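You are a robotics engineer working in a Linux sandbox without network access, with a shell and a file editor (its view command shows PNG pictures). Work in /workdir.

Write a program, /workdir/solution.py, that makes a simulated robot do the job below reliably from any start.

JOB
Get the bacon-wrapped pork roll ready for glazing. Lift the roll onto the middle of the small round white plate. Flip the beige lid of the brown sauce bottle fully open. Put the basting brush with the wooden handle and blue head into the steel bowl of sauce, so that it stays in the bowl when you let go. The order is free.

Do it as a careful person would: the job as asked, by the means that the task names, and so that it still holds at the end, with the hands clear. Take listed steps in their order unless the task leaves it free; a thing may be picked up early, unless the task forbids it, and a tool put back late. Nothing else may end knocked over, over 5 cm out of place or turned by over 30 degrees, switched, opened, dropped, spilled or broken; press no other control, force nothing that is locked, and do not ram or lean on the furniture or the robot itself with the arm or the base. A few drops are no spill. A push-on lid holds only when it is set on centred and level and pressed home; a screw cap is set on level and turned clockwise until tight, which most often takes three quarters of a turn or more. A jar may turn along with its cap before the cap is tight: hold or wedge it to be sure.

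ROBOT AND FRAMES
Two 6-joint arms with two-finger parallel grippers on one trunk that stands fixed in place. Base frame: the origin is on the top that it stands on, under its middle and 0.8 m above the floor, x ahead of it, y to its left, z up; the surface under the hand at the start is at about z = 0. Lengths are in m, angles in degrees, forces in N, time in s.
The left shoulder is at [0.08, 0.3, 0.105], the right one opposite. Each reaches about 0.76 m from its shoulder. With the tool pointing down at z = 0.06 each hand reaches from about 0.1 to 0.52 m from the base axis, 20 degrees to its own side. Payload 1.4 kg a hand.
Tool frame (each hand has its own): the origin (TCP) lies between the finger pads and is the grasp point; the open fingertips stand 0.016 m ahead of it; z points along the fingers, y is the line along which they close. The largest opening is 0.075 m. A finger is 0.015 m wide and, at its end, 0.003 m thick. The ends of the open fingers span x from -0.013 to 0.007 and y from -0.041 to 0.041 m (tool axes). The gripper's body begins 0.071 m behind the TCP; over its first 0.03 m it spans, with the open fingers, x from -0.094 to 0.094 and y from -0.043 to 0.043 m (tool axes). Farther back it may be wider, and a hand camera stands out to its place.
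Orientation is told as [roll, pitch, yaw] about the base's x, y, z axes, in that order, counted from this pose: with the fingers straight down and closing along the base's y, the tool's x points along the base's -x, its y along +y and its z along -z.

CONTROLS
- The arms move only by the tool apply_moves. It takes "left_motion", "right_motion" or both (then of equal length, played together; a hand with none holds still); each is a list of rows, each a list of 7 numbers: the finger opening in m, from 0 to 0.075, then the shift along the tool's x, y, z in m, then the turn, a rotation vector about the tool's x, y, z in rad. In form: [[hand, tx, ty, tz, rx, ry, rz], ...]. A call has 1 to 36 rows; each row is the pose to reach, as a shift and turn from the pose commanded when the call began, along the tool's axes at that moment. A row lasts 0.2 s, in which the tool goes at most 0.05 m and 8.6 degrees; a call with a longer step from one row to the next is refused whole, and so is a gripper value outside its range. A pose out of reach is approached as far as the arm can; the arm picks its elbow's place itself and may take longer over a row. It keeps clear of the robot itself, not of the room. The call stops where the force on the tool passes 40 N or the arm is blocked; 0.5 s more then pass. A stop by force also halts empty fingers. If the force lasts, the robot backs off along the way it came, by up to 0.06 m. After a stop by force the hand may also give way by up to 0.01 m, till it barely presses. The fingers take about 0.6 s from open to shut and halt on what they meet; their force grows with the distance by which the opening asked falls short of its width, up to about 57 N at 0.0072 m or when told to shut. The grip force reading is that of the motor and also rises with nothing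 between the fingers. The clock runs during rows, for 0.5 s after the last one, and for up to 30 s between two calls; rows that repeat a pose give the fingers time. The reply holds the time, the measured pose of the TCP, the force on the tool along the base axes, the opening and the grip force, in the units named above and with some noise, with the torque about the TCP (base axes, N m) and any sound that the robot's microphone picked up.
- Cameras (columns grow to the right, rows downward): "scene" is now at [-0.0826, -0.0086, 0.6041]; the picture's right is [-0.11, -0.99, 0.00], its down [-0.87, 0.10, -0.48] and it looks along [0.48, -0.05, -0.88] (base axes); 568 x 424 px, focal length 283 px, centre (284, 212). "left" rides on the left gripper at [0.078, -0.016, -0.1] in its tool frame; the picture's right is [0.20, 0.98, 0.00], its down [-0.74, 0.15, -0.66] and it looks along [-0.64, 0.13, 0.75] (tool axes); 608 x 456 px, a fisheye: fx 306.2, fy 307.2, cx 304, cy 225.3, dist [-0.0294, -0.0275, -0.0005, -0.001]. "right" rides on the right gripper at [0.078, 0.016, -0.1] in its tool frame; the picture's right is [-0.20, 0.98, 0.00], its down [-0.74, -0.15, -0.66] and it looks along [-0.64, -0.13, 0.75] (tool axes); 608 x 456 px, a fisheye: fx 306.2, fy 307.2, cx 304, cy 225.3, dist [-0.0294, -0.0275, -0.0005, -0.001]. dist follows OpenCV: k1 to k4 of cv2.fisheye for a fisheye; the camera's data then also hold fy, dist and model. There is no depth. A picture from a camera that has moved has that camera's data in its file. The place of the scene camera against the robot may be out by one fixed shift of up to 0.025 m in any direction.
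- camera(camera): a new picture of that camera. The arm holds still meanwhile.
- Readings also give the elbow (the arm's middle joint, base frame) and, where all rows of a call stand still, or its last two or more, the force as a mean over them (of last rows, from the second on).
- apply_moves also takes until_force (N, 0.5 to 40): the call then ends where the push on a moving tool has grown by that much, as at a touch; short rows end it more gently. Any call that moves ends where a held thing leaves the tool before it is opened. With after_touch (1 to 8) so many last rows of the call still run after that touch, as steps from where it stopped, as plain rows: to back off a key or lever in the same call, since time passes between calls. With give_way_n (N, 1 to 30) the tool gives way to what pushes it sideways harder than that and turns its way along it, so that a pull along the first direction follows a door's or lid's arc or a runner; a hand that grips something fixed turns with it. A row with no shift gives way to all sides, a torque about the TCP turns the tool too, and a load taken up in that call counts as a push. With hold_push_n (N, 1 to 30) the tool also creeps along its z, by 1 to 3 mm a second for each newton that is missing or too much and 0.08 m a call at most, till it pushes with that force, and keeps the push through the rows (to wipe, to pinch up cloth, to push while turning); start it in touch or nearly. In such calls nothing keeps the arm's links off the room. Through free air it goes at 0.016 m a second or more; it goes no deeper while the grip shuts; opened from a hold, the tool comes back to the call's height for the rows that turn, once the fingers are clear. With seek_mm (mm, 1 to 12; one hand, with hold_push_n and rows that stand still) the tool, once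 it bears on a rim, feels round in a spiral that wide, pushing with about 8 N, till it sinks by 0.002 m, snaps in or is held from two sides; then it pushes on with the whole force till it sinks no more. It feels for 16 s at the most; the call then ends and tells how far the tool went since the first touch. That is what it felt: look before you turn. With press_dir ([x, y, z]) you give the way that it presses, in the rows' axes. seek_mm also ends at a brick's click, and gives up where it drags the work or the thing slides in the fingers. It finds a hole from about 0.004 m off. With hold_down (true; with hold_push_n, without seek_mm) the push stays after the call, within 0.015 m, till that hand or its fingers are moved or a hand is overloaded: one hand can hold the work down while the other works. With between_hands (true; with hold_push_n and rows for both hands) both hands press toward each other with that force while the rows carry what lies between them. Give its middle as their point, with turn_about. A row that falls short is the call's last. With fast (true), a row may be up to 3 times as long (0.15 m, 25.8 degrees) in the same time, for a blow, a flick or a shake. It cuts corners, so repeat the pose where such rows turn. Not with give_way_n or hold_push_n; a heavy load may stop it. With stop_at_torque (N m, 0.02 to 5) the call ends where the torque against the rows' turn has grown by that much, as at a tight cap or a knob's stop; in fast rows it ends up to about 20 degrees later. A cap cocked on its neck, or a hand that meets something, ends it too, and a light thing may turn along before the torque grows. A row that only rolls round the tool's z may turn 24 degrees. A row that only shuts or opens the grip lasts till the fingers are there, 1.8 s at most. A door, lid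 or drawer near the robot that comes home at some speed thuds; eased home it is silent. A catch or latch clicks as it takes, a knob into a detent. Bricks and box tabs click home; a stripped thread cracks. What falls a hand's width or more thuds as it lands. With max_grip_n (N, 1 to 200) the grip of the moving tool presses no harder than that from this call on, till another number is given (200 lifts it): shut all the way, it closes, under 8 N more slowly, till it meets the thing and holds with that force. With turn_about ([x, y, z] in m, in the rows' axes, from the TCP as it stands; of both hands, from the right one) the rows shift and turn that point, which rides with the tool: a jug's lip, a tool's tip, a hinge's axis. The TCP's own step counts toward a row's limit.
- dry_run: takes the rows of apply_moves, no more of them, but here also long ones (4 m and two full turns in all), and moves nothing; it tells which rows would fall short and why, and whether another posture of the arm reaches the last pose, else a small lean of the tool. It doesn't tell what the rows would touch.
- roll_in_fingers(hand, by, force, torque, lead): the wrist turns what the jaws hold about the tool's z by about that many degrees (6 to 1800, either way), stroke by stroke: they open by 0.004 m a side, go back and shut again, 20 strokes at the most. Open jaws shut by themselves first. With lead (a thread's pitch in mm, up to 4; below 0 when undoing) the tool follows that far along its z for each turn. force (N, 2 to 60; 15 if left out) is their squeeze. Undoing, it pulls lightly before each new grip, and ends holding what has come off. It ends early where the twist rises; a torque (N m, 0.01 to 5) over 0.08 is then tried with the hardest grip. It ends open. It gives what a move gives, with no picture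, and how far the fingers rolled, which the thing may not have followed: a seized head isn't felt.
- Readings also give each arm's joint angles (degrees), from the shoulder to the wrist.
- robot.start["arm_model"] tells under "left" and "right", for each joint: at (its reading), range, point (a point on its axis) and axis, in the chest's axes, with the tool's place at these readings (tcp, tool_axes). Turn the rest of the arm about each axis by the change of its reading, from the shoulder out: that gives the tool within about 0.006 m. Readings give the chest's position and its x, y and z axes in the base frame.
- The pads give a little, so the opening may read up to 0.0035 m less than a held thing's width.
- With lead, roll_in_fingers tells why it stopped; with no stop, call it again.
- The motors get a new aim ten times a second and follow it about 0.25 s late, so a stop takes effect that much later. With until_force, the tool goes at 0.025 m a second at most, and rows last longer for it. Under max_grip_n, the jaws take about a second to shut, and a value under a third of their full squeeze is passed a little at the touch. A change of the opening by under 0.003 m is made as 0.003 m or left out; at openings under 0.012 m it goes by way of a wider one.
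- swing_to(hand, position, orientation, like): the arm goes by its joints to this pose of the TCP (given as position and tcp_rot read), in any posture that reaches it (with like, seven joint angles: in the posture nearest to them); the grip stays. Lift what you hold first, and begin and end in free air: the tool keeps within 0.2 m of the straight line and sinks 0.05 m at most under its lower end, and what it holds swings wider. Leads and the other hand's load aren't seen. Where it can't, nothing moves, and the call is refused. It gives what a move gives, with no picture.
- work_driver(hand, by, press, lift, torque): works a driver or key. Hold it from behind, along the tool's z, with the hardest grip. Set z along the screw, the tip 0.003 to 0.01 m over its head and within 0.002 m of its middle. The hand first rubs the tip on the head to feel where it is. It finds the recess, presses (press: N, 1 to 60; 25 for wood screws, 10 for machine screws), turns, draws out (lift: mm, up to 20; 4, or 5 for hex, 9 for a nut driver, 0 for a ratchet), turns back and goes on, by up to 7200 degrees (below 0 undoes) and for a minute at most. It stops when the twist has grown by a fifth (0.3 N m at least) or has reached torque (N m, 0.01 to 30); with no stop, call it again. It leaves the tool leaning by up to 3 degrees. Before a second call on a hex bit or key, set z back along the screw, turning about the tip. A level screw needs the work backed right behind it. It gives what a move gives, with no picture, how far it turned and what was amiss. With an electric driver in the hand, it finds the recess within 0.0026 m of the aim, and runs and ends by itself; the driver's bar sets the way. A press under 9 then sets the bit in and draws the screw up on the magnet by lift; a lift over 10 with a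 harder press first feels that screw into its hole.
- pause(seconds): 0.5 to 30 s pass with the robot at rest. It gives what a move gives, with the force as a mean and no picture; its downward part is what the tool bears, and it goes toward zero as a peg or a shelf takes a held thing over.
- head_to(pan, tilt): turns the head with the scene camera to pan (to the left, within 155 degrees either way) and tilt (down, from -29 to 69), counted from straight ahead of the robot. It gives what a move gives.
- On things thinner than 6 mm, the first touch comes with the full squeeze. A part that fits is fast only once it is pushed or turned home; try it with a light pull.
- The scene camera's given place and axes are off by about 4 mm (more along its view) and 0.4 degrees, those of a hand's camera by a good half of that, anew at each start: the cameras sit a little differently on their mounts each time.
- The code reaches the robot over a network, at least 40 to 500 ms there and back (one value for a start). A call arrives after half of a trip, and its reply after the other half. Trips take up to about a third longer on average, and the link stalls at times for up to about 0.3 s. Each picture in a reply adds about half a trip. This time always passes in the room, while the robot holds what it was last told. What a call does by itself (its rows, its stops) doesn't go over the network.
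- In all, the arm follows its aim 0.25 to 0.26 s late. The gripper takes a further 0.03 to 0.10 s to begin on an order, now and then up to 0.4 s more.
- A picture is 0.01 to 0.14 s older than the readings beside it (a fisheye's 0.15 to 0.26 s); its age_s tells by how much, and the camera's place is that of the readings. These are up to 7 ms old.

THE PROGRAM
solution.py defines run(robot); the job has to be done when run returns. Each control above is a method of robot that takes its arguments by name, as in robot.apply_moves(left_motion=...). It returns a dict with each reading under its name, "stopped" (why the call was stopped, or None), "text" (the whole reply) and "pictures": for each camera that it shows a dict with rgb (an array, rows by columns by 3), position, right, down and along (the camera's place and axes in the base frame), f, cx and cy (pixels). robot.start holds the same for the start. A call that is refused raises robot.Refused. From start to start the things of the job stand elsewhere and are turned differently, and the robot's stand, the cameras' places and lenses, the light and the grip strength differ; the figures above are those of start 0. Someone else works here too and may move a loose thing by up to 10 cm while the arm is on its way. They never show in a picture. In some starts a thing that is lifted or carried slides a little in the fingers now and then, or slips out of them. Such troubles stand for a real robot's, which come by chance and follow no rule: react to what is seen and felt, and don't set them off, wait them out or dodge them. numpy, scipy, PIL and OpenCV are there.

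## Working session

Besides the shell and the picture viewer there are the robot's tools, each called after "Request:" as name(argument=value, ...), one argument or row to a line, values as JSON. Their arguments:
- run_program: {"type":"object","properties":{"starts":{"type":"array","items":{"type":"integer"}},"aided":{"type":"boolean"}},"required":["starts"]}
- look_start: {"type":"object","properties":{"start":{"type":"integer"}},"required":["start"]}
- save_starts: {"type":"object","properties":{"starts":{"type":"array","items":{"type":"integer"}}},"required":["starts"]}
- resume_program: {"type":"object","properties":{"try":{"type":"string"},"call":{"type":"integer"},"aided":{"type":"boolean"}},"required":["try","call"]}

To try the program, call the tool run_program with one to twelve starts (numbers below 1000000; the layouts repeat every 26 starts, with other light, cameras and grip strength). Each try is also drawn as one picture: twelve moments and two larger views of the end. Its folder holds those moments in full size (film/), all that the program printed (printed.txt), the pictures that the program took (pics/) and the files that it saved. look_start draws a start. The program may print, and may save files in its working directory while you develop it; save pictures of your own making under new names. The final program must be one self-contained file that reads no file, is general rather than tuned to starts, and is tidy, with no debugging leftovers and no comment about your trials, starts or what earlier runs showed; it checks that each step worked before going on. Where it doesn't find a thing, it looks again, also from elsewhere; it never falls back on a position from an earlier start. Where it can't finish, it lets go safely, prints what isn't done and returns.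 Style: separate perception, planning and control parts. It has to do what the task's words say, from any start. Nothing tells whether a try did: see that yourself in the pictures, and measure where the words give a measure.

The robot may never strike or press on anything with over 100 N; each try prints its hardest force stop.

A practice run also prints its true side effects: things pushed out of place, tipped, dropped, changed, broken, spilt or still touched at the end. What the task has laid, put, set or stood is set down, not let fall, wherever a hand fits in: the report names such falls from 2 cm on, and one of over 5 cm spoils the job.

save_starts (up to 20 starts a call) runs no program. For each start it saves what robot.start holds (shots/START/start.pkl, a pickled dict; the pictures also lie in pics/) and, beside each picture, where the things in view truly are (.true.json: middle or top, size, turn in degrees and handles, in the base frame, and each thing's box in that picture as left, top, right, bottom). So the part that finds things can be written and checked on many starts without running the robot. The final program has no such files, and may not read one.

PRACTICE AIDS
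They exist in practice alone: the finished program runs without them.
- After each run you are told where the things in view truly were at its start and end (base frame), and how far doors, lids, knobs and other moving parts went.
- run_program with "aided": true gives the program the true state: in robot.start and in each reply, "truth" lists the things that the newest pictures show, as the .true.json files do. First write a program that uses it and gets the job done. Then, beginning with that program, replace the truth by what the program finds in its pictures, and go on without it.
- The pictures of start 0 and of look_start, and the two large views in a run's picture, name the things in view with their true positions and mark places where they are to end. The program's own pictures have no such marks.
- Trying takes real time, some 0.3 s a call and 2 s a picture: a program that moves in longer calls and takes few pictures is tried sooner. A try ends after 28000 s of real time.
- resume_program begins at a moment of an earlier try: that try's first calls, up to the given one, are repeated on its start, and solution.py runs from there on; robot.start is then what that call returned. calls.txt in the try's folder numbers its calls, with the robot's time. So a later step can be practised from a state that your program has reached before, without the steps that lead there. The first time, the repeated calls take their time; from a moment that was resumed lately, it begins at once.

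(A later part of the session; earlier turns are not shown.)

```bash
cd /workdir; cat src/3_perception.py
```

```text
# ---------------------------------------------------------------------------
# Perception: colours, outlines and the five things
# ---------------------------------------------------------------------------

# A colour is a set of boxes over the three tones, see `tones`.
WHITE = (((0.55, 1.6), (-0.04, 0.03), (-0.09, 0.01)),)
BEIGE = (((-0.4, 1.0), (0.07, 0.14), (0.15, 0.3)), ((0.65, 1.3), (0.02, 0.12), (0.08, 0.2)))
BROWN = (((-1.6, -0.45), (0.25, 0.65), (-0.02, 0.22)),)
TEAL = (((-1.2, -0.2), (-0.7, -0.15), (-0.25, 0.0)),)
WOOD = (((-0.3, 0.9), (0.17, 0.31), (0.24, 0.4)),)
BLUE = (((-0.9, 0.7), (-0.35, -0.12), (-0.6, -0.32)),)
SAUCE = (((-1.7, -0.3), (0.3, 1.2), (-0.02, 0.55)), ((-0.5, 0.05), (0.15, 0.4), (-0.08, 0.1)),
         ((-0.3, 0.55), (0.06, 0.16), (-0.13, -0.02)))
MEAT = (((-1.1, 0.4), (0.3, 0.75), (0.04, 0.42)), ((-0.7, 0.5), (0.18, 0.3), (0.19, 0.28)))
FAT = (((0.0, 0.65), (0.15, 0.3), (0.06, 0.2)),)
CRUST = (((-1.0, 0.05), (0.32, 0.55), (0.24, 0.5)),)

MARK_SHARE = 0.5
WORKSPACE = np.array([0.38, 0.0]), np.array([0.27, 0.56])
NEARBY = np.array([0.17, 0.17])


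def table_colour(views):
    """The commonest near-grey colour on the table in one camera's pictures."""
    spots = np.mgrid[0.1:0.5:0.005, -0.4:0.4:0.005, 0:1].reshape(3, -1).T
    colours = []
    for view in views:
        pixels = view.pixels(spots)
        col, row = np.round(pixels[view.sees(pixels)]).astype(int).T
        colours.append(cv2.blur(view.rgb, (5, 5))[row, col])
    colours = np.vstack(colours) + 3.0
    colours = colours[(colours.min(1) > 30) & (colours.max(1) < 200)]
    chroma = -np.diff(np.log(colours))
    middle = np.zeros(2)
    for reach in (0.25, 0.12, 0.06, 0.06):
        near = np.linalg.norm(chroma - middle, axis=1) < reach
        if not near.any():
            return np.full(3, 90.0)
        middle = np.median(chroma[near], axis=0)
    return np.exp(np.log(colours[near]).mean(0))


def tones(view):
    """Per pixel, against the table's colour: log brightness, log red/green, log green/blue."""
    if "tones" not in view.maps:
        smooth = cv2.GaussianBlur(view.rgb.astype(np.float32), (0, 0), 0.8)
        r, g, b = np.moveaxis(np.log((smooth + 3) / view.grey), -1, 0)
        view.maps["tones"] = np.dstack([(r + g + b) / 3, r - g, g - b]).astype(np.float32)
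    return view.maps["tones"]


def likeness(view, colour):
    """From 0 to 1 per pixel: how well it fits the colour."""
    if colour not in view.maps:
        best = 0.0
        for box in colour:
            low, high = np.float32(box).T
            outside = np.maximum(np.maximum(low - tones(view), tones(view) - high), 0)
            outside /= np.float32([0.15, 0.035, 0.035])
            best = np.maximum(best, np.exp(-0.5 * np.einsum("ijk,ijk->ij", outside, outside)))
        view.maps[colour] = best
    return view.maps[colour]


def sample(image, pixels):
    flat = np.asarray(pixels, np.float32).reshape(-1, pixels.shape[-2], 2)
    values = cv2.remap(image, flat[..., 0], flat[..., 1], cv2.INTER_LINEAR,
                       borderMode=cv2.BORDER_REPLICATE)
    return values.reshape(pixels.shape[:-1] + image.shape[2:])


class Overhead:
    """Pictures laid out on level planes and averaged, for a coarse search."""

    CELL = 0.003

    def __init__(self, views, centre, half):
        self.views = views
        self.spots = np.stack(np.meshgrid(*(np.arange(c - h, c + h, self.CELL)
                                            for c, h in zip(centre, half))), -1)
        self.planes = {}

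    def _average(self, z, layer):
        if z not in self.planes:
            points = np.dstack([self.spots, np.full(self.spots.shape[:2], z)])
            pixels = [np.float32(view.pixels(points)) for view in self.views]
            self.planes[z] = [(view, at, view.sees(at)) for view, at in zip(self.views, pixels)]
        total = sum(np.atleast_3d(layer(view, at)) * seen[..., None]
                    for view, at, seen in self.planes[z])
        count = sum(seen for _, _, seen in self.planes[z]) + 0.2
        return np.float32(total / count[..., None])

    def colour(self, colour, z):
        return self._average(z, lambda view, at: sample(likeness(view, colour), at))[..., 0]

    def _offsets(self, reach):
        steps = self.CELL * np.arange(-int(reach / self.CELL) - 1, int(reach / self.CELL) + 2)
        return np.meshgrid(steps, steps)

    @staticmethod
    def _mean(layer, kernel):
        return cv2.filter2D(layer, -1, np.float32(kernel / np.abs(kernel).sum()),
                            borderType=cv2.BORDER_CONSTANT)

    def ring(self, layer, inner, outer):
        radius = np.hypot(*self._offsets(outer))
        return self._mean(layer, (radius >= inner) & (radius <= outer))

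    def strip(self, layer, direction, start, end, inner, outer):
        """The mean from `start` to `end` along a heading, from `inner` to `outer` on both sides."""
        x, y = self._offsets(np.hypot(max(abs(start), abs(end)), outer))
        c, s, _ = level(direction)
        along, across = c * x + s * y, np.abs(c * y - s * x)
        return self._mean(layer, (along >= start) & (along <= end) & (across >= inner) & (across <= outer))

    def roundness(self, z, radius):
        """How far edges follow a level circle round each spot."""
        def directions(view, at):
            flat = sample(tones(view), at)
            gx, gy = cv2.Sobel(flat, -1, 1, 0), cv2.Sobel(flat, -1, 0, 1)
            strength = (gx * gx + gy * gy).sum(-1, keepdims=True) + 0.15
            return np.dstack([(gx * gx - gy * gy).sum(-1), (2 * gx * gy).sum(-1)]) / strength

        edges = self._average(z, directions)
        x, y = self._offsets(radius + 0.009)
        band = np.exp(-0.5 * ((np.hypot(x, y) - radius) / 0.003) ** 2)
        twice = 2 * np.arctan2(y, x)
        return np.maximum(self._mean(edges[..., 0], band * np.cos(twice))
                          + self._mean(edges[..., 1], band * np.sin(twice)), 0)

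    def peaks(self, scores, count=3):
        """The best spots, well apart, in a stack of score maps: (x, y, index of the map)."""
        scores = np.array(scores)
        best, found = scores.max(0), []
        least = 0.35 * best.max()
        while len(found) < count and best.max() > max(least, 1e-3):
            row, col = np.unravel_index(best.argmax(), best.shape)
            found.append((*self.spots[row, col], scores[:, row, col].argmax()))
            best[np.linalg.norm(self.spots - self.spots[row, col], axis=-1) < 0.035] = 0
        return found


def outward(loop):
    along = unit(np.roll(loop, -1, 0) - np.roll(loop, 1, 0))
    normals = np.c_[along[:, 1], -along[:, 0]]
    return normals * np.sign(((loop - loop.mean(0)) * normals).sum())


def edge_offsets(view, colour, pixels, normals, reach):
    """Along each outward normal: where a colour ends at an edge, and whether it does."""
    steps = np.arange(-reach - 3.5, reach + 3.6, 0.5)
    where = pixels[:, None] + normals[:, None] * steps[:, None]
    values = sample(tones(view), where)
    change = np.linalg.norm(values[:, 8:-6] - values[:, 6:-8], axis=-1)
    score = np.sqrt(change) * (1 - 0.4 * (steps[7:-7] / reach) ** 2)
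    if colour:
        like = ndimage.uniform_filter1d(sample(likeness(view, colour), where), 5)
        score *= like[:, 2:-12] * (1 - 0.8 * like[:, 12:-2])
    score = score[:, 1:-1] * (change[:, 1:-1] >= np.maximum(change[:, :-2], change[:, 2:]))
    index, best = np.arange(len(score)), score.argmax(1)
    before, peak, after = (change[index, best + k] for k in range(3))
    fine = np.clip(0.5 * (before - after) / np.minimum(before - 2 * peak + after, -1e-6), -1, 1)
    return steps[best + 8] + 0.5 * fine, score[index, best] > (0.09 if colour else 0.2)


def damped(misses, softness):
    """Residuals whose squares grow only slowly beyond `softness`, so that outliers weigh little."""
    return np.sign(misses) * np.sqrt(np.log1p((misses / softness) ** 2))


def cylinder_outline(view, start, end, radius, arc=16, side=12):
    """The silhouette of a cylinder, as a loop of points."""
    axis = unit(end - start)
    beyond = (view.position - start) @ axis
    toward = view.position - start - beyond * axis
    half = np.arccos(min(1.0, radius / max(np.linalg.norm(toward), 1e-6)))
    near, far = np.linspace(-half, half, arc), -np.linspace(half, 2 * np.pi - half, arc)
    first = far if beyond < 0 else near
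    last = far if beyond > np.linalg.norm(end - start) else near
    between = np.linspace(0, 1, side + 2)[1:-1]
    a = np.r_[first, np.full(side, half), last[::-1], np.full(side, -half)][:, None]
    share = np.r_[np.zeros(arc), between, np.ones(arc), between[::-1]][:, None]
    return start + share * (end - start) + radius * (np.cos(a) * unit(toward)
                                                     + np.sin(a) * np.cross(axis, unit(toward)))


class Thing:
    """Something to be found. Its `state` begins with x, y and z of its reference point."""

    name = ""
    spread = ()       # how far each number of the state may stray from a guess
    tolerance = 0.0015  # how far the real outline may lie from the modelled one
    enough = 0.55     # share of the outline that has to be seen for a find
    HEIGHT = 0.0
    SHAPE = None      # spheres in its own frame, for keeping it in view and keeping clear of it

    def __init__(self):
        self.state = None
        self.views = []
        self.sightings = {}  # where each hand has seen it last
        self.drift = 0.0     # how far it had moved at the newest sighting

    @property
    def place(self):
        return self.state[:3]

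    def guesses(self, overhead):
        raise NotImplementedError

    def loops(self, view, state):
        """The outline in that view: loops of points, each with the colour inside or None."""
        raise NotImplementedError

    def marks(self, view, state):
        """Groups of points inside the outline, each with the colour that it has to show."""
        return []

    def _coloured(self, view, state):
        shares = [1.0]
        for points, colour in self.marks(view, state):
            pixels = view.pixels(points)
            seen = view.sees(pixels)
            if np.sum(seen) > 2:
                shares.append(sample(likeness(view, colour), pixels)[seen].mean() / MARK_SHARE)
        return min(shares)

    def _points(self, view, state):
        return view.pixels(np.vstack([loop for loop, _ in self.loops(view, state)]))

    def _edges(self, view, state, reach):
        """Edge pixels near the outline, the outline's normals, which were found, which are in view."""
        reach = float(np.clip(reach * view.scale(state[:3]), 2.5, 40))
        parts = []
        for loop, colour in self.loops(view, state):
            pixels = view.pixels(loop)
            normals = outward(pixels)
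            offsets, found = edge_offsets(view, colour, pixels, normals, reach)
            hits = pixels + normals * offsets[:, None]
            seen = view.sees(pixels) & view.sees(hits + 3 * normals) & view.sees(hits - 3 * normals)
            parts.append((hits, normals, found & seen, seen))
        return [np.concatenate(column) for column in zip(*parts)]

    def fit(self, views, guess, spread=None):
        """Moves the outline onto the pictures' edges: the state and the share that fits.

        The rows of `spread` are the ways in which the state may stray from the guess.
        """
        guess = np.asarray(guess, float)
        spread = np.diag(self.spread) if spread is None else spread
        shown = [view.sees(self._points(view, guess)).mean() for view in views]
        worth = [share ** 2 * view.scale(guess[:3]) for share, view in zip(shown, views)]
        views = [views[k] for k in np.argsort(worth)[::-1][:5] if shown[k] > 0.25]
        if not views:
            return guess, 0.0
        shift = np.zeros(len(spread))
        slack = [0.7 + self.tolerance * view.scale(guess[:3]) for view in views]
        for reach in (0.012, 0.008, 0.004, 0.002):
            edges = [self._edges(view, guess + shift @ spread, reach + self.tolerance) for view in views]
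            if sum(found.sum() for _, _, found, _ in edges) < 12:
                return guess, 0.0

            def misses(trial):
                return np.concatenate([
                    ((self._points(view, guess + trial @ spread) - hits) * normals).sum(1)[found] / give
                    for view, give, (hits, normals, found, _) in zip(views, slack, edges)])

            softness = max(0.6, 0.3 * reach / self.tolerance)
            shift = least_squares(lambda trial: np.r_[damped(misses(trial), softness), 0.5 * trial],
                                  shift, max_nfev=12, ftol=1e-3).x
        seen = max(sum(seen.sum() for *_, seen in edges), 0.4 * len(edges[0][0]))
        state = guess + shift @ spread
        coloured = np.mean([self._coloured(view, state) for view in views])
        return state, float(coloured * (np.abs(misses(shift)) < 1).sum() / seen)

    def detect(self, views, centre=WORKSPACE[0], half=WORKSPACE[1]):
        """The best fitting state in that area and its support."""
        guesses = self.guesses(Overhead(views, centre, half))
        if self.state is not None:
            guesses.insert(0, self.state)
        return max((self.fit(views, guess) for guess in guesses), key=lambda fit: fit[1], default=(None, 0.0))

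    def adopt(self, state, views=()):
        self.state = np.array(state, float)
        self.views = list(views)

    def observe(self, view):
        """Follows the thing in a new picture; False where that does not show it."""
        state, support = self.detect([view], self.place[:2], NEARBY)
        if support < self.enough:
            return False
        views = [other for other in self.views if other.camera == view.camera][-1:] + [view]
        if len(views) > 1:
            joint, _ = self.fit(views, state)
            if min(self.fit([each], joint, np.zeros((1, len(joint))))[1] for each in views) > 0.75 * support:
                state = joint
        self.drift = flat_distance(self.sightings.get(view.camera, self.place), state)
        self.adopt(self._grounded(view, state, 0.005), [view])
        self.sightings[view.camera] = self.place
        return True

    def _grounded(self, view, state, leeway):
        """The distance is what a picture tells worst, so the table has the last word on it."""
        sight = view.position - state[:3]
        sunk = max(self.least_height(state) - leeway - state[2], 0)
        return np.r_[state[:3] + sight * sunk / max(sight[2], 0.05), state[3:]]

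    def observe_held(self, view):
        """Follows the thing as it slides in the fingers; False where that changes nothing."""
        state, support = self.fit([view], self.state)
        if support < self.enough:
            state, support = self.detect([view], self.place[:2], NEARBY / 2)
        if support >= self.enough:
            self.adopt(state)
        return support >= self.enough

    def observe_from_afar(self, view):
< truncated lines 319-423 >
...ace, turn(UP, self.state[3])

    def adopt(self, state, views=()):
        """Its two ends look alike, so the heading is kept near the earlier one."""
        earlier = state[3] if self.state is None else self.state[3]
        super().adopt([*state[:3], earlier + wrap(state[3] - earlier, 180)], views)

    def state_at(self, pose):
        return np.r_[pose[0], heading(pose[1][:, 0])]

    def observe_held(self, view):
        """Between the jaws it can only slide along or sink, and too little shows to measure finely."""
        ways = np.array([[*(0.015 * level(self.state[3])), 0], [0, 0, 0.004, 0]])
        state, support = self.fit([view], self.state, ways)
        slid = support >= self.enough and flat_distance(state, self.place) > 0.008
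        if slid:
            self.adopt(state)
        return slid

    def guesses(self, overhead):
        cases = [(z, direction) for z in (0.028, 0.045) for direction in range(0, 180, 15)]
        layers = {z: (overhead.colour(MEAT, z), overhead.colour(CRUST, z + 0.6 * self.RADIUS))
                  for z, _ in cases[::12]}
        scores = []
        for z, direction in cases:
            meat, crust = layers[z]
            half, radius = self.LENGTH / 2, self.RADIUS
            body = overhead.strip(meat, direction, -half, half, 0, 0.9 * radius)
            around = overhead.strip(meat, direction, -half, half, 1.5 * radius, 2.2 * radius)
            ends = overhead.ring(meat, 1.35 * half, 1.7 * half)
            top = overhead.strip(crust, direction, -0.7 * half, 0.7 * half, 0, 0.6 * radius)
            scores.append((body - 0.6 * (around + ends)) * (0.1 + top))
        return [(x, y, *cases[k]) for x, y, k in overhead.peaks(scores)]

    def loops(self, view, state):
        """Its pale fat stands out only against the plate."""
        half = level(state[3]) * self.LENGTH / 2
        plated = self.plate.state is not None and flat_distance(state, self.plate.place) < 0.06
        return [(cylinder_outline(view, state[:3] - half, state[:3] + half, self.RADIUS, 14, 20),
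                 MEAT + FAT if plated else MEAT)]

    def marks(self, view, state):
        along, across = level(state[3]), level(state[3] + 90)
        return [(np.array([state[:3] + s * along + w * across + 0.02 * UP
                           for s in np.linspace(-0.03, 0.03, 9) for w in (-0.01, 0, 0.01)]), CRUST + MEAT[:1])]


class Brush(Thing):
    """State: its middle, then heading and slope of the way from the handle to the head."""

    name = "brush"
    HALF_LENGTH, FERRULE, HEAD_HALF_WIDTH, HALF_THICKNESS = 0.103, 0.046, 0.0185, 0.0045
    HANDLE = ((-0.103, -0.101, -0.097, -0.09, -0.05, -0.02, 0.0, 0.02, 0.046),
              (0.001, 0.0076, 0.009, 0.0087, 0.008, 0.0081, 0.0086, 0.0099, 0.0127))
    SHAPE = np.vstack([beads([-0.097, 0, 0], [0.04, 0, 0], 0.008, 10)]
                      + [beads([0.052, y, 0], [0.098, y, 0], 0.007, 4) for y in (-0.012, 0.012)])
    spread = (0.02, 0.02, 0.015, 15, 12)

    def pose(self):
        return self.place, self.axes(self.state)

    def state_at(self, pose):
        along = pose[1][:, 0]
        return np.r_[pose[0], heading(along), np.degrees(np.arcsin(along[2]))]

    def least_height(self, state):
        return self.HALF_THICKNESS + self.HALF_LENGTH * abs(np.sin(np.radians(state[4])))

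    @property
    def tip(self):
        return self.place + self.HALF_LENGTH * self.axes(self.state)[:, 0]

    @staticmethod
    def axes(state):
        """Columns: toward the head, across, and the normal of its flat side."""
        return turn(UP, state[3]) @ turn([0, 1, 0], -state[4])

    def guesses(self, overhead):
        # Heights of the ferrule's edge and slopes: flat, propped up, in the bowl, leaning on it.
        stances = ((0.006, 0), (0.03, 10), (0.036, -28), (0.065, 25))
        cases, scores = [], []
        for z, slope in stances:
            rise, run = np.sin(np.radians(slope)), np.cos(np.radians(slope))
            blue = overhead.colour(BLUE, z + 0.008 * rise)
            woods = [(s, overhead.colour(WOOD, round(z + s * rise, 3))) for s in (-0.025, -0.075)]
            for direction in range(0, 360, 10):
                head = overhead.strip(blue, direction, 0.002, 0.018, 0, 0.014)
                handle = sum(overhead.strip(wood, direction, (s - 0.024) * run, (s + 0.024) * run, 0, 0.007)
                             for s, wood in woods)
                cases.append((z, direction, slope))
                scores.append(head * handle)
        found = [(x, y, *cases[k]) for x, y, k in overhead.peaks(scores)]
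        return [(*(state[:3] - self.FERRULE * self.axes(state)[:, 0]), *state[3:])
                for state in np.array(found)]

    def loops(self, view, state):
        s = np.r_[self.HANDLE[0][:3], np.linspace(-0.09, self.FERRULE - 0.003, 22)]
        side = np.c_[s, np.interp(s, *self.HANDLE)]
        across = np.linspace(1, -1, 7)
        handle = np.vstack([side, np.c_[np.full(5, self.FERRULE), 0.012 * across[1:-1]], side[::-1] * [1, -1]])
        side = np.c_[np.linspace(self.FERRULE + 0.003, self.HALF_LENGTH - 0.003, 7), np.full(7, self.HEAD_HALF_WIDTH)]
        head = np.vstack([side, np.c_[np.full(7, self.HALF_LENGTH), 0.015 * across], side[::-1] * [1, -1],
                          np.c_[np.full(7, self.FERRULE), -0.015 * across]])
        axes = self.axes(state)
        loops = []
        for flat, colour in ((handle, WOOD), (head, BLUE)):
            # Where its side wall shows, the lower edge is the silhouette; elsewhere the upper one.
            sight = unit((view.position - state[:3]) @ axes - np.c_[flat, np.zeros(len(flat))])
            facing = np.tanh(4 * (outward(flat) * sight[:, :2]).sum(1)) * np.sign(sight[:, 2])
            depth = np.where(np.isclose(flat[:, 0], self.FERRULE), -np.sign(sight[:, 2]), facing)
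            loops.append((state[:3] + np.c_[flat, -0.4 * self.HALF_THICKNESS * depth] @ axes.T, colour))
        return loops

    def marks(self, view, state):
        def line(start, end):
            return state[:3] + np.linspace(start, end, 10)[:, None] * self.axes(state)[:, 0]

        return [(line(-0.08, 0.035), WOOD), (line(self.FERRULE + 0.003, self.FERRULE + 0.014), BLUE)]


class Bottle(Thing):
    """State: the middle of the seam under its lid."""

    name = "bottle"
    RADIUS, HEIGHT = 0.03, 0.187
    CAP_RADIUS, CAP_HEIGHT, LID_HEIGHT, TAB_HEIGHT = 0.021, 0.018, 0.007, 0.0055
    PROFILE = ((-0.165, -0.055, -0.045, -0.035, -0.025, -0.019),
               (0.03, 0.03, 0.029, 0.0265, 0.0225, 0.019))
    SHAPE = beads([0, 0, -0.16], [0, 0, -0.01], 0.03, 7)
    spread = (0.02, 0.02, 0.004)

    def __init__(self):
        super().__init__()
        self.tab = 0.0    # heading from the cap's middle to the lid's tab
        self.angle = 0.0  # how far the lid is open

    def adopt(self, state, views=()):
        """It shifts a little while it is worked on, so earlier views are not kept."""
        super().adopt(state)

    def gap(self, spheres):
        return min(column_gap(spheres, self.place - 0.02 * UP, self.RADIUS),
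                   column_gap(spheres, self.place, self.CAP_RADIUS),
                   sphere_gap(spheres, self.lid_spheres(self.angle)))

    def guesses(self, overhead):
        beige = overhead.colour(BEIGE, self.HEIGHT - 0.005)
        cap = overhead.ring(beige, 0, 0.7 * self.CAP_RADIUS) - 0.7 * overhead.ring(beige, 0.03, 0.04)
        shoulder = overhead.ring(overhead.colour(BROWN, self.HEIGHT - 0.06), 0, 0.7 * self.RADIUS)
        return [(x, y, self.HEIGHT) for x, y, _ in overhead.peaks([cap * shoulder])]

    def loops(self, view, state):
        toward = view.position - state[:3]
        z = np.linspace(-0.15, -0.022, 20)
        radius = np.interp(z, *self.PROFILE)
        flare = np.gradient(radius, z) * (toward[2] - z)
        half = np.arccos(np.clip((radius + flare) / np.hypot(*toward[:2]), -1, 1))
        body = np.c_[np.r_[half, -half[::-1]], np.r_[radius, radius[::-1]], np.r_[z, z[::-1]]]
        half = np.arccos(min(1.0, self.CAP_RADIUS / np.hypot(*toward[:2])))
        z = np.linspace(-self.CAP_HEIGHT, 0, 10)[1:]
        cap = np.c_[np.r_[np.full(9, half), np.arcsin(np.linspace(0.95, -0.95, 22)) * half / (np.pi / 2), np.full(9, -half)],
                    np.full(40, self.CAP_RADIUS), np.r_[z[::-1], np.full(22, -self.CAP_HEIGHT), z]]
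        loops = []
        for (a, r, z), colour in ((body.T, BROWN + BEIGE + TEAL), (cap.T, BEIGE)):
            a = a + np.arctan2(toward[1], toward[0])
            loops.append((state[:3] + np.c_[r * np.cos(a), r * np.sin(a), z], colour))
        return loops

    def marks(self, view, state):
        facing = heading(view.position - state[:3])
        arc = np.array([level(facing + off) for off in range(-40, 41, 10)])
        return [(state[:3] + self.CAP_RADIUS * arc - 0.009 * UP, BEIGE),
                (state[:3] + 0.027 * arc - 0.038 * UP, BROWN)]

    def tab_scores(self, view):
        """Per degree of heading: is there a patch beside the shut lid that is lit like its top?"""
        seam, support = self.fit([view], self.place, np.diag((0.01, 0.01, 0.004)))
        if support < self.enough:
            return np.zeros(360)
        top = seam + self.LID_HEIGHT * UP
        shade = np.median(sample(tones(view), view.pixels(circle(top, 0.012, 12))), axis=0)
        patch = np.mgrid[0.0225:0.026:0.0015, -0.006:0.007:0.002, 0:1].reshape(3, -1).T
        points = np.array([seam + self.TAB_HEIGHT * UP + patch @ turn(UP, h).T for h in range(360)])
        pixels = view.pixels(points)
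        unlike = (sample(tones(view), pixels) - shade) / (0.12, 0.05, 0.05)
        sight = view.position - points
        crossing = points + sight * (self.LID_HEIGHT - self.TAB_HEIGHT) / np.maximum(sight[..., 2:], 1e-3)
        visible = view.sees(pixels) & (np.linalg.norm(crossing - top, axis=-1) > self.CAP_RADIUS + 0.001)
        like = (np.exp(-0.5 * (unlike ** 2).sum(-1)) * visible).sum(1) / (visible.sum(1) + 1)
        return visible.mean(1) * (like - np.maximum(np.roll(like, 45), np.roll(like, -45)))

    def find_tab(self, views):
        """Sets the heading of the shut lid's tab; False where the pictures leave it in doubt."""
        scores = ndimage.gaussian_filter1d(sum(self.tab_scores(view) for view in views), 4, mode="wrap")
        best = scores.argmax()
        rival = scores[np.abs(wrap(np.arange(360) - best)) > 35].max()
        if scores[best] < max(0.25, 2 * rival):
            return False
        self.tab = float(best)
        return True

    def lid_pose(self, angle):
        """At the hinge. Columns: toward the tab, along the hinge, out of the lid's top."""
        return self.place - self.CAP_RADIUS * level(self.tab), turn(UP, self.tab) @ turn([0, 1, 0], -angle)

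    def lid_spheres(self, angle):
        disc = np.vstack([circle([self.CAP_RADIUS, 0, 0.003], 0.015, 8), [0.043, 0, 0.003]])
        return placed(np.c_[disc, np.full(9, 0.007)], self.lid_pose(angle))

    def _lid_support(self, view, angle):
        hinge, axes = self.lid_pose(angle)
        middle = hinge + self.CAP_RADIUS * axes[:, 0]
        outline = cylinder_outline(view, middle, middle + self.LID_HEIGHT * axes[:, 2], self.CAP_RADIUS, 24, 2)
        pixels = view.pixels(outline)
        reach = max(2.5, 0.003 * view.scale(middle))
        offsets, found = edge_offsets(view, BEIGE, pixels, outward(pixels), reach)
        seen = view.sees(pixels)
        return (found * seen * np.exp(-(2 * offsets / reach) ** 2)).sum() / max(seen.sum(), 25)

    def find_lid(self, view):
        """Sets how far the lid is open; False where the picture does not show the lid."""
        angles = np.arange(0, 171, 2)
        scores = [self._lid_support(view, angle) for angle in angles]
        if max(scores) < 0.35:
            return False
        self.angle = float(angles[np.argmax(scores)])
        return True


class Spot(Thing):
    """A place on the table, which needs no finding."""

    name = "free place"

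    def __init__(self, place):
        super().__init__()
        self.adopt(place)

    def observe(self, view):
        return True


class World:
    """What is known of the table: the five things, and points on whatever else stands there."""

    def __init__(self):
        self.plate, self.bowl, self.brush, self.bottle = Plate(), Bowl(), Brush(), Bottle()
        self.roll = Roll(self.plate)
        self.things = self.plate, self.bowl, self.roll, self.brush, self.bottle
        self.clutter = np.zeros((0, 3))

    def known(self):
        return [thing for thing in self.things if thing.state is not None]

    def set_clutter(self, points, robot_spheres):
        points = points[(points[:, 2] > 0.035) & (points[:, 2] < 0.4) & (np.abs(points[:, :2]).max(1) < 0.8)]
        _, first = np.unique(np.round(points / 0.015), axis=0, return_index=True)
        spots = np.c_[points[first], np.zeros(len(first))][:, None]
        self.clutter = np.array([spot[0, :3] for spot in spots if sphere_gap(spot, robot_spheres) > 0.03
                                 and all(thing.gap(spot) > 0.025 for thing in self.known())]).reshape(-1, 3)


def past_load(arm, view):
    """The hand's view, less what it holds."""
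    if arm.load is None:
        return view
    return view.without(placed(arm.load.thing.SHAPE, compose(arm.pose, arm.load.pose)))


class Eyes:
    """Turns pictures into views, with each camera's calibrated pose and white balance."""

    def __init__(self, rig):
        self.rig = rig
        self.greys = {}
        self.scene_shift = np.zeros(3)

    def hand(self, arm):
        view = View(self.rig.picture(arm.hand), arm.hand, arm.model.camera_pose(arm.angles))
        view.usable &= ~arm.model.gripper_mask(arm.opening)
        view.grey = self.greys.get(arm.hand, view.grey)
        return view

    def scene(self):
        view = View(self.rig.picture("scene"))
        view.position = view.position + self.scene_shift
        if "scene" not in self.greys:
            self.balance([view])
        view.grey = self.greys["scene"]
        return view

    def balance(self, views):
        """Takes one camera's white balance from these views of it."""
        self.greys[views[0].camera] = table_colour(views)
        for view in views:
            view.grey, view.maps = self.greys[view.camera], {}

    def align_scene(self, view, things):
        """Shifts the scene camera so that it sees the things where the hands do."""
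        matrix, vector = 0.01 * np.eye(3), np.zeros(3)
        for thing in things:
            state, support = thing.detect([view], thing.place[:2], NEARBY / 2)
            if support >= thing.enough and flat_distance(state, thing.place) < 0.045:
                ray = unit(state[:3] - view.position)
                across = np.eye(3) - np.outer(ray, ray)
                matrix += across
                vector += across @ (thing.place - view.position)
        self.scene_shift = self.scene_shift + np.linalg.solve(matrix, vector)
```

```bash
cd /workdir; cat src/6_jobs.py; cat dev/log.py; cat dev/t22.py
```

```text
# ---------------------------------------------------------------------------
# The jobs
# ---------------------------------------------------------------------------

ATTEMPTS = 7
FAILURES = (Trouble, ValueError, IndexError, cv2.error)  # a poor picture can make a fit break down
# Left-hand poses above all that stands on the table: position, azimuth, dip, spin.
SURVEY = [((0.36, 0.30, 0.25), 0, 66, 0), ((0.40, 0.25, 0.23), -25, 68, 35),
          ((0.30, 0.22, 0.30), -15, 55, -35), ((0.27, 0.16, 0.31), -45, 50, 10),
          ((0.36, 0.12, 0.30), -45, 55, -25), ((0.25, 0.27, 0.26), -10, 58, 40),
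          ((0.265, 0.33, 0.225), -20, 66, -10)]
BUMP_FORCE = 12.0
TOUCH_FORCE = 4.0
TAB_FORCES = (3, 6, 8, 9.5, 11, 13, 15, 17, 19, 21, 24)


class Cook:
    """Looks, plans, acts and checks, step by step."""

    def __init__(self, robot):
        self.rig = Rig(robot)
        self.eyes = Eyes(self.rig)
        self.world = World()
        self.calibration = Calibration(self.rig.models)
        self.sights = {}  # per arm and thing: the directions in which the hand has looked at it

    # -- Getting about ------------------------------------------------------

    def space(self, arm, opening=0.0):
        return Space(self.world, arm, max(arm.opening, opening), arm.load)

    def go(self, arm, pose, opening=None):
        if arm.load is None:
            arm.run(self.space(arm, opening or 0.0).route(pose, CRUISE_HEIGHT, BRISK), grip=opening)
        else:
            arm.run(self.space(arm).route(pose, CARRY_HEIGHT, GENTLE))
        arm.resync()
        if np.linalg.norm(arm.pose[0] - pose[0]) > 0.025:
            raise Trouble(f"the {arm.hand} arm did not get where it was sent")

    def back_out(self, arm, distance=0.06):
        """Draws the hand back along its fingers, as far as it reaches."""
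        for share in (1.0, 0.7, 0.4):
            path = arm.solve_all(straight(arm.target, backed(arm.target, share * distance), *GENTLE), arm.aim, 0.0)
            if path is not None:
                arm.play(path)
                break
        arm.resync()

    def withdraw(self, arm):
        """Sets down whatever the hand holds, lets go and parks the arm."""
        if arm.load is not None:
            thing = arm.load.thing
            if arm.holding:
                lowest = self.space(arm).measure(arm.aim)[1]
                arm.feel(moved(arm.target, -(lowest + 0.003) * UP), 2 * TOUCH_FORCE)
            thing.adopt(thing.state_at(compose(arm.pose, arm.load.pose)))
        if arm.load is not None or arm.holding:
            arm.open(arm.opening + 0.026)
        gap, lowest = self.space(arm).measure(arm.aim)
        if gap < 0.015 or lowest < 0.05:
            self.back_out(arm)
        if np.linalg.norm(arm.pose[0] - home_pose(arm)[0]) > 0.02:
            self.go(arm, home_pose(arm))

    def withdraw_both(self):
        """A hand that holds something goes last."""
        for arm in sorted(self.rig.arms, key=lambda arm: arm.holding):
            try:
                self.withdraw(arm)
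            except FAILURES as trouble:
                print(f"Parking: {trouble}.")

    # -- Looking ------------------------------------------------------------

    def survey(self, things, offset):
        """Calibrates both hands from high poses, and looks for the things in the views taken there."""
        shots = []
        for arm in self.rig.arms:
            poses = [(np.array([x + offset, y * arm.side, z]), pointing(azimuth * arm.side, dip, spin * arm.side))
                     for (x, y, z), azimuth, dip, spin in SURVEY]
            for q in [q for q in map(arm.solve, poses) if q is not None]:
                arm.run(arm.joint_path(arm.aim, q), grip=FULL_OPENING)
                arm.resync()
                shots.append((arm, arm.angles, self.eyes.hand(arm)))
                self.calibration.add(*shots[-1][1:])
            arm.run(arm.joint_path(arm.aim, arm.solve(home_pose(arm))))
            self.eyes.balance([view for owner, _, view in shots if owner is arm])
        for finds in self.locate(things, shots):
            places = {arm.hand: state[:3] for arm, state, _ in finds}
            if len(places) == 2 and flat_distance(*places.values()) < 0.05:
                self.calibration.tie(places)
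        for thing, finds in zip(things, self.locate(things, shots)):
            if finds:
                thing.adopt(max(finds, key=lambda find: find[2] - find[0].distance(find[1]))[1])

    def locate(self, things, shots):
        """Solves the calibration; then for each thing the arms that see it, with state and support."""
        if self.calibration.solve() > 1.5:
            raise Trouble("the hands' pictures do not agree with their poses")
        for arm, q, view in shots:
            view.position, view.rot = arm.model.camera_pose(q)
        views = {arm: [view for owner, _, view in shots if owner is arm] for arm in self.rig.arms}
        finds = [[(arm, *thing.detect(views[arm])) for arm in views] for thing in things]
        return [[find for find in each if find[2] >= thing.enough] for thing, each in zip(things, finds)]

    def prepare(self):
        arms = self.rig.arms
        postures = [(arm, q) for arm in arms for q in (arm.aim, arm.solve(home_pose(arm)))]
        self.survey(self.world.things, -0.015 if self.calibration.shots else 0.0)
        self.eyes.align_scene(self.eyes.scene(), self.world.known())
        self.refresh()
        self.world.set_clutter(self.calibration.landmarks(),
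                               np.vstack([Body(arm, FULL_OPENING).spheres(q) for arm, q in postures]))

    def refresh(self):
        """Brings the places up to date with the scene camera; returns the things it does not show."""
        arms = self.rig.arms
        view = self.eyes.scene().without(
            np.vstack([Body(arm, arm.opening, arm.load).spheres(arm.angles) for arm in arms]))
        held = [arm.load.thing for arm in arms if arm.load is not None]
        return [thing for thing in self.world.things if thing not in held and not thing.observe_from_afar(view)]

    def search(self, things):
        """With both arms parked: makes sure of these things, by the scene camera or else the hands."""
        missing = [thing for thing in self.refresh() if thing in things]
        if missing:
            self.survey(missing, np.random.uniform(-0.02, 0.01))
        for thing in missing:
            if thing.state is None:
                raise Trouble(f"the {thing.name} was not found")

    def nearest_arm(self, thing):
        return min(self.rig.arms, key=lambda arm: arm.distance(thing.place))

    def look(self, arm):
        """The hand's view, less what its own arm covers."""
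        return self.eyes.hand(arm).without(Body(arm, arm.opening).parts(arm.angles)[2][:-2])

    def inspect(self, arm, things, unlike=()):
        """Goes where the hand's camera shows these things, best from a new side, and returns that view."""
        sights = self.sights.setdefault((arm, things[0]), [])
        earlier = len(sights)
        for _ in range(4):
            pose = self.space(arm).viewpoint(things, [*unlike, *sights[:earlier][-2:]], sights[earlier:])
            sights.append(pose[1][:, 2])
            self.go(arm, pose)
            view = past_load(arm, self.look(arm))
            if all([thing.observe(view) for thing in things]):
                return view
        raise Trouble(f"the {arm.hand} hand does not see the " + " and the ".join(thing.name for thing in things))

    def confirm(self, arm, thing, within):
        """A look from where the hand is: the thing has to be where it was taken to be."""
        view = self.look(arm)
        if not thing.observe(view):
            raise Trouble(f"the {thing.name} is no longer where it was")
        if thing.drift > within:
            raise Trouble(f"the {thing.name} has moved")
        return view

    def check_load(self, errand, arm):
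        """Makes sure that the thing is still held, and sees how it sits in the fingers."""
        if not errand.WIDTHS[0] < arm.opening < errand.WIDTHS[1]:
            raise Trouble(f"the {errand.thing.name} is not between the fingers")
        thing, view = errand.thing, self.look(arm)
        thing.adopt(thing.state_at(compose(arm.pose, arm.load.pose)))
        if thing.observe_held(view):
            arm.load = Load(thing, squared(compose(invert(arm.pose), thing.pose())))
        return past_load(arm, view)

    # -- The roll and the brush ----------------------------------------------

    def approach(self, errand):
        """Brings a hand over the thing, until the look from there agrees with the plan."""
        thing = errand.thing
        arm = self.nearest_arm(thing)
        self.inspect(arm, [thing], errand.approaches())
        arms = self.rig.arms
        for _ in range(4):
            grasp, planned = errand.plan_grasp(arms), thing.place.copy()
            if grasp.arm is not arm:
                self.withdraw(arm)
                arm = grasp.arm
            else:
                self.go(arm, errand.pick_poses(grasp)[0], grasp.opening)
                if thing.observe(self.look(arm)) and flat_distance(planned, thing.place) < 0.015:
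                    return grasp
            self.inspect(arm, [thing], errand.approaches())
            if flat_distance(planned, thing.place) < 0.03:
                arms = [arm]
        raise Trouble(f"the {thing.name} does not stay in its place")

    def pick_up(self, errand):
        grasp = self.approach(errand)
        thing, arm = errand.thing, grasp.arm
        _, grip, lifted = errand.pick_poses(grasp)
        errand.failed.append((arm, grasp.style))
        arm.line(backed(grip, errand.HOVER - 0.015))
        if arm.feel(backed(grip, errand.TOUCH_DOWN), BUMP_FORCE) > 0.008:
            raise Trouble(f"the fingers met something on their way to the {thing.name}")
        if errand.TOUCH_DOWN and arm.feel(backed(grip, -errand.OVERREACH), TOUCH_FORCE):
            arm.line(moved(arm.target, 0.0015 * UP))
        arm.shut(errand.GRIP_FORCE)
        if not errand.WIDTHS[0] < arm.opening < errand.WIDTHS[1]:
            arm.open(grasp.opening)
            raise Trouble(f"the fingers did not close on the {thing.name}")
        errand.failed.pop()
        errand.released = False
        place, _ = compose(invert(arm.pose), thing.pose())
        arm.load = Load(thing, squared((place * [1, 0, 1], grasp.pose[1].T)))
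        arm.line(lifted)
        self.check_load(errand, arm)
        return arm

    def set_down(self, errand, arm):
        self.refresh()
        for _ in range(4):
            direction = errand.plan_drop(arm)
            self.go(arm, errand.drop_poses(arm, arm.load, direction)[0])
            before = errand.goal.place.copy()
            if not errand.goal.observe(self.check_load(errand, arm)):
                self.inspect(arm, [errand.goal])
            if flat_distance(before, errand.goal.place) < 0.018:
                break
        else:
            raise Trouble(f"the {errand.goal.name} does not stay in its place")
        _, over, near, _, _ = errand.drop_poses(arm, arm.load, direction)
        arm.line(over, near)
        self.check_load(errand, arm)
        _, _, near, home, _ = errand.drop_poses(arm, arm.load, direction)
        arm.settle(near)
        arm.feel(moved((arm.target[0], home[1]), home[0] - near[0]), TOUCH_FORCE)
        errand.thing.adopt(errand.thing.state_at(compose(arm.pose, arm.load.pose)))
        arm.open(arm.opening + 0.026)
        errand.released = True
        self.back_out(arm)

    def verify(self, errand, arm):
        """Looks at the thing and its goal, and in case of doubt again from another side."""
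        for _ in range(2):
            self.inspect(arm, [errand.goal, errand.thing])
            if errand.is_done():
                return True
        return False

    def carry(self, errand):
        self.search([errand.thing, errand.goal])
        if errand.released and errand.is_done():
            arm = self.nearest_arm(errand.goal)
            if self.verify(errand, arm):
                return
            self.withdraw(arm)
        try:
            arm = self.pick_up(errand)
        except OutOfReach:
            detour = errand.detour(self.rig.arms)
            if detour is None:
                raise
            self.set_down(detour, self.pick_up(detour))
            self.withdraw_both()
            arm = self.pick_up(errand)
        self.set_down(errand, arm)
        errand.thing.observe(self.look(arm))
        if not self.verify(errand, arm):
            raise Trouble(f"the {errand.thing.name} does not lie as it should in the {errand.goal.name}")

    # -- The lid --------------------------------------------------------------

    def study_bottle(self):
        """Finds the tab of the shut lid, by the scene camera and the hands."""
        bottle, views = self.world.bottle, [self.eyes.scene()]
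        for arm in 2 * self.rig.arms:
            views.append(self.inspect(arm, [bottle]))
            self.withdraw(arm)
            if len(views) > 2 and bottle.find_tab(views):
                return
        raise Trouble("the lid's tab was not made out")

    def hold_bottle(self, plan):
        """The opening hand watches the bottle while the other one goes to it and takes hold."""
        bottle, holder, opener = self.world.bottle, plan.holder, plan.opener
        self.inspect(holder, [bottle])
        if bottle.drift > 0.02:
            raise Trouble("the bottle has moved")
        before, grip = plan.hold_poses()
        self.go(holder, before, FULL_OPENING)
        opener.shut(15)
        self.go(opener, plan.watching())
        self.confirm(opener, bottle, 0.018)
        holder.settle(before)
        if holder.feel(moved(holder.target, grip[0] - before[0]), BUMP_FORCE) > 0.008:
            raise Trouble("the fingers met something on their way to the bottle")
        holder.shut(30)
        if abs(holder.opening - 2 * Bottle.RADIUS) > 0.007:
            raise Trouble("the fingers did not close on the bottle")

    def read_lid(self, plan):
        bottle = self.world.bottle
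        if not bottle.find_lid(self.confirm(plan.opener, bottle, 0.02)):
            raise Trouble("the lid cannot be seen")
        return bottle.angle

    def snap_lid(self, plan):
        """Lifts the tab ever harder until it gives, while the bottle is held down."""
        holder, opener = plan.holder, plan.opener
        relaxed = holder.aim
        holder.press(relaxed, -6.0 * UP, holder.pose[0])
        opener.line(plan.before_tab())
        self.confirm(opener, self.world.bottle, 0.01)
        before, under = plan.before_tab(), plan.under_tab()
        opener.line(before)
        opener.settle(before)
        opener.line(moved(opener.target, under[0] - before[0]), pace=SLOW)
        q = opener.path_through([moved(opener.target, 0.003 * UP)], SLOW)[-1]
        tip = compose(under, (plan.FINGERTIP, np.eye(3)))[0]
        for force in TAB_FORCES:
            opener.press(q, force * UP - (1.5 + 0.1 * force) * level(self.world.bottle.tab), tip)
            if compose(opener.pose, (plan.FINGERTIP, np.eye(3)))[0][2] - tip[2] > 0.018:
                break
        holder.run(holder.joint_path(holder.aim, relaxed, SLOW))
        opener.line(moved(opener.target, 0.012 * level(self.world.bottle.tab)), plan.watching())

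    def open_lid(self):
        bottle = self.world.bottle
        self.search([bottle])
        if bottle.angle < 10:
            self.study_bottle()
        plan = LidPlan.choose(self.world, self.rig)
        self.hold_bottle(plan)
        beyond = 8
        for _ in range(5):
            angle = self.read_lid(plan)
            if angle >= plan.FULLY_OPEN - 4:
                break
            if angle < 20:
                self.snap_lid(plan)
                plan.reach += 0.002
            else:
                plan.opener.line(*plan.sweep(angle, plan.FULLY_OPEN + beyond), pace=SLOW, rest=2)
                plan.opener.line(*plan.unsweep(), plan.watching())
                beyond += 7
        plan.holder.open(FULL_OPENING)
        self.back_out(plan.holder)
        if self.read_lid(plan) < plan.FULLY_OPEN - 6:
            raise Trouble("the lid is not fully open")

    # -- All together ---------------------------------------------------------

    def attempt(self, title, job, *arguments):
        for _ in range(ATTEMPTS):
            try:
                job(*arguments)
                return True
            except FAILURES as trouble:
                print(f"{title}: {trouble}.")
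            finally:
                self.withdraw_both()
        return False

    def work(self):
        """Returns what is left undone."""
        errands = {"Roll onto the plate": RollErrand(self.world), "Brush into the bowl": BrushErrand(self.world)}
        lid = "Lid open"
        if not self.attempt("Looking round", self.prepare):
            return [*errands, lid]
        done = {title: self.attempt(title, self.carry, errand) for title, errand in errands.items()}
        done[lid] = self.attempt(lid, self.open_lid)
        self.refresh()
        for title, errand in errands.items():
            if not done[title] or not errand.is_done():
                done[title] = self.attempt(title, self.carry, errand)
        return [title for title in done if not done[title]]


def run(robot):
    undone = Cook(robot).work()
    print("Not done: " + "; ".join(undone) + "." if undone else "All three steps are done.")


# ---- dev only
import pickle, os, sys, time
np.set_printoptions(precision=4,suppress=True,linewidth=190)
_LOG=open('log.txt','w')
def dlog(*a): print(*a,file=_LOG,flush=True)
_n=[0]; _calls=[0]; _RIG=[None]; _cpu=[time.process_time()]
_call=Rig.call
def _c(self,control,**a):
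    _RIG[0]=self; _calls[0]+=1; r=_call(self,control,**a); return r
Rig.call=_c
_play=Arm.play
def _p(self,path,grip=None,rest=1,**o):
    cpu=time.process_time()-_cpu[0]
    why=_play(self,path,grip,rest,**o); r=self.rig.reply; _cpu[0]=time.process_time()
    f=sys._getframe(1); names=[]
    while f and len(names)<3:
        if f.f_code.co_name not in('run','line','_w'): names.append(f.f_code.co_name)
        f=f.f_back
    if 'survey' not in names or why: dlog(f"#{_calls[0]} {self.hand[0]} t{r['clock']:.0f} cpu{cpu:.1f} {'<'.join(names[:2])} n{len(path)} aim",self.target[0].round(3),'err',((self.pose[0]-self.target[0])*1000).round(1),'F',r[self.hand+'_contact_force'],'w',self.opening,why or '',*[l for l in r['text'].split('\n') if 'sound' in l or 'hear' in l])
    return why
Arm.play=_p
def _save(v,rig,arm=None):
    _n[0]+=1; v.n=_n[0]
    pickle.dump(dict(rgb=v.rgb,usable=np.packbits(v.usable),pic={k:x for k,x in rig.reply['pictures'][v.camera].items() if k!='rgb'},pose=(v.position,v.rot),tool=arm and arm.pose,hand=v.camera,q=arm and arm.angles,grey=v.grey,truth=rig.reply.get('truth'),t=rig.reply['clock']),open(f'v{_n[0]:03d}.pkl','wb'))
    return v
_h=Eyes.hand; _s=Eyes.scene
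Eyes.hand=lambda self,arm:_save(_h(self,arm),self.rig,arm)
Eyes.scene=lambda self:_save(_s(self),self.rig)
def _tr(name):
    key={'plate':'side plate','bowl':'steel sauce bowl','roll':'bacon-wrapped pork roll','brush':'pastry brush','bottle':'sauce flip lid'}[name]
    for t in _RIG[0].reply.get('truth') or []:
        if t['name']==key: return ('T',t.get('centre',t.get('top')),t.get('yaw',''),t.get('tilt',''),t.get('now',''))
    return ()
_det=Thing.detect
def _d(self,views,*a):
    st,su=_det(self,views,*a); dlog('   detect',self.name,'v%d'%views[-1].n,views[-1].camera,st,round(su,2),*_tr(self.name)); return st,su
Thing.detect=_d
_cl=Cook.check_load
def _w(self,e,arm):
    b=arm.load.pose; v=_cl(self,e,arm); a=arm.load.pose; dlog('   load v%d'%v.n,(a[0]*1000).round(1),'change',((a[0]-b[0])*1000).round(1),round(angle_between(a[1],b[1]),1),e.thing.state,*_tr(e.thing.name)); return v
Cook.check_load=_w
def _wrap(cls,name,show):
    f=getattr(cls,name)
    def _w(self,*a,**k):
        r=f(self,*a,**k); dlog('  ',name,*show(self,r,*a)); return r
    setattr(cls,name,_w)
_wrap(Errand,'plan_grasp',lambda s,r,*a:(r.arm.hand,r.style,r.opening))
_wrap(Errand,'plan_drop',lambda s,r,*a:(r,))
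_wrap(Bottle,'find_tab',lambda s,r,*a:(r,s.tab))
_wrap(Bottle,'find_lid',lambda s,r,*a:(r,s.angle))
_wrap(Thing,'observe',lambda s,r,*a:(s.name,r,s.state))
_wrap(Eyes,'align_scene',lambda s,r,*a:(s.scene_shift,))
_wrap(World,'set_clutter',lambda s,r,*a:(len(s.clutter),))
_wrap(Calibration,'solve',lambda s,r,*a:(round(r,2),len(s.pairs),*[np.r_[m.errors[:6],m.errors[6:9]*1000].round(1) for m in s.models.values()]))
_wrap(Cook,'hold_bottle',lambda s,r,p:(p.holder.hand,round(heading(p.hold[:,2])),round(p.hold[2,2],2),p.slant,p.dip))
_wrap(Cook,'verify',lambda s,r,e,a:(r,round(flat_distance(e.thing.place,e.goal.place),4)))
_ti=Trouble.__init__
def _t(self,*a): Exception.__init__(self,*a); dlog('TROUBLE',*a)
Trouble.__init__=_t
exec(open('/workdir/dev/base.py').read())
def layout(s): return [0,-.1,-.05][(s%26)%3]
for s in map(int,sys.argv[2:]):
    c=Cook(Fake(s)); cal=c.calibration; V=[lv(f'{sys.argv[1]}_start{s}',k) for k in range(1,15)]
    o=np.array([0,layout(s),0]); T=dict(plate=o+[.38,-.02,.019],bowl=o+[.44,-.185,.053],roll=o+[.438,.284,.043],brush=o+[.251,-.171,.022],bottle=o+[.239,.1,.19])
    for v in V: cal.add(v.d['q'],v)
    for h in HANDS: c.eyes.balance([v for v in V if v.camera==h])
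    def detect():
        for v in V: v.position,v.rot=c.rig.models[v.camera].camera_pose(v.d['q'])
        return {t.name:[t.detect([v for v in V if v.camera==h]) for h in HANDS] for t in c.world.things}
    def rep(F): return ' '.join(f"{n[:3]}({min(f[0][1],f[1][1]):.1f}){((f[0][0][:3]-f[1][0][:3])*1000).round().astype(int).tolist()}".replace(' ','') for n,f in F.items() if f[0][0] is not None and f[1][0] is not None)
    m=cal.solve(); F=detect(); print(s,'pairs',len(cal.pairs),'cross',sum(cal.shots[p[0]]['hand']!=cal.shots[p[1]]['hand'] for p in cal.pairs),round(m,2),rep(F))
    for n,f in F.items():
        if min(f[0][1],f[1][1])>.65 and flat_distance(f[0][0],f[1][0])<.05:
            R=[[(k,unit((f[j][0][:3]-v.position)@v.rot)) for k,v in enumerate(V) if v.camera==h and v.sees(v.pixels(f[j][0][:3]))] for j,h in enumerate(HANDS)]
            for (i,a),(j,b) in product(*R): cal.pairs.append((i,j,a[None],b[None]))
    t=time.time(); m=cal.solve(); t=time.time()-t; F=detect(); print('   tied',round(t,1),round(m,2),rep(F),'bottle err',[((f[0][:3]-T['bottle'])*1000).round().tolist() for f in F['bottle']],flush=True)
```

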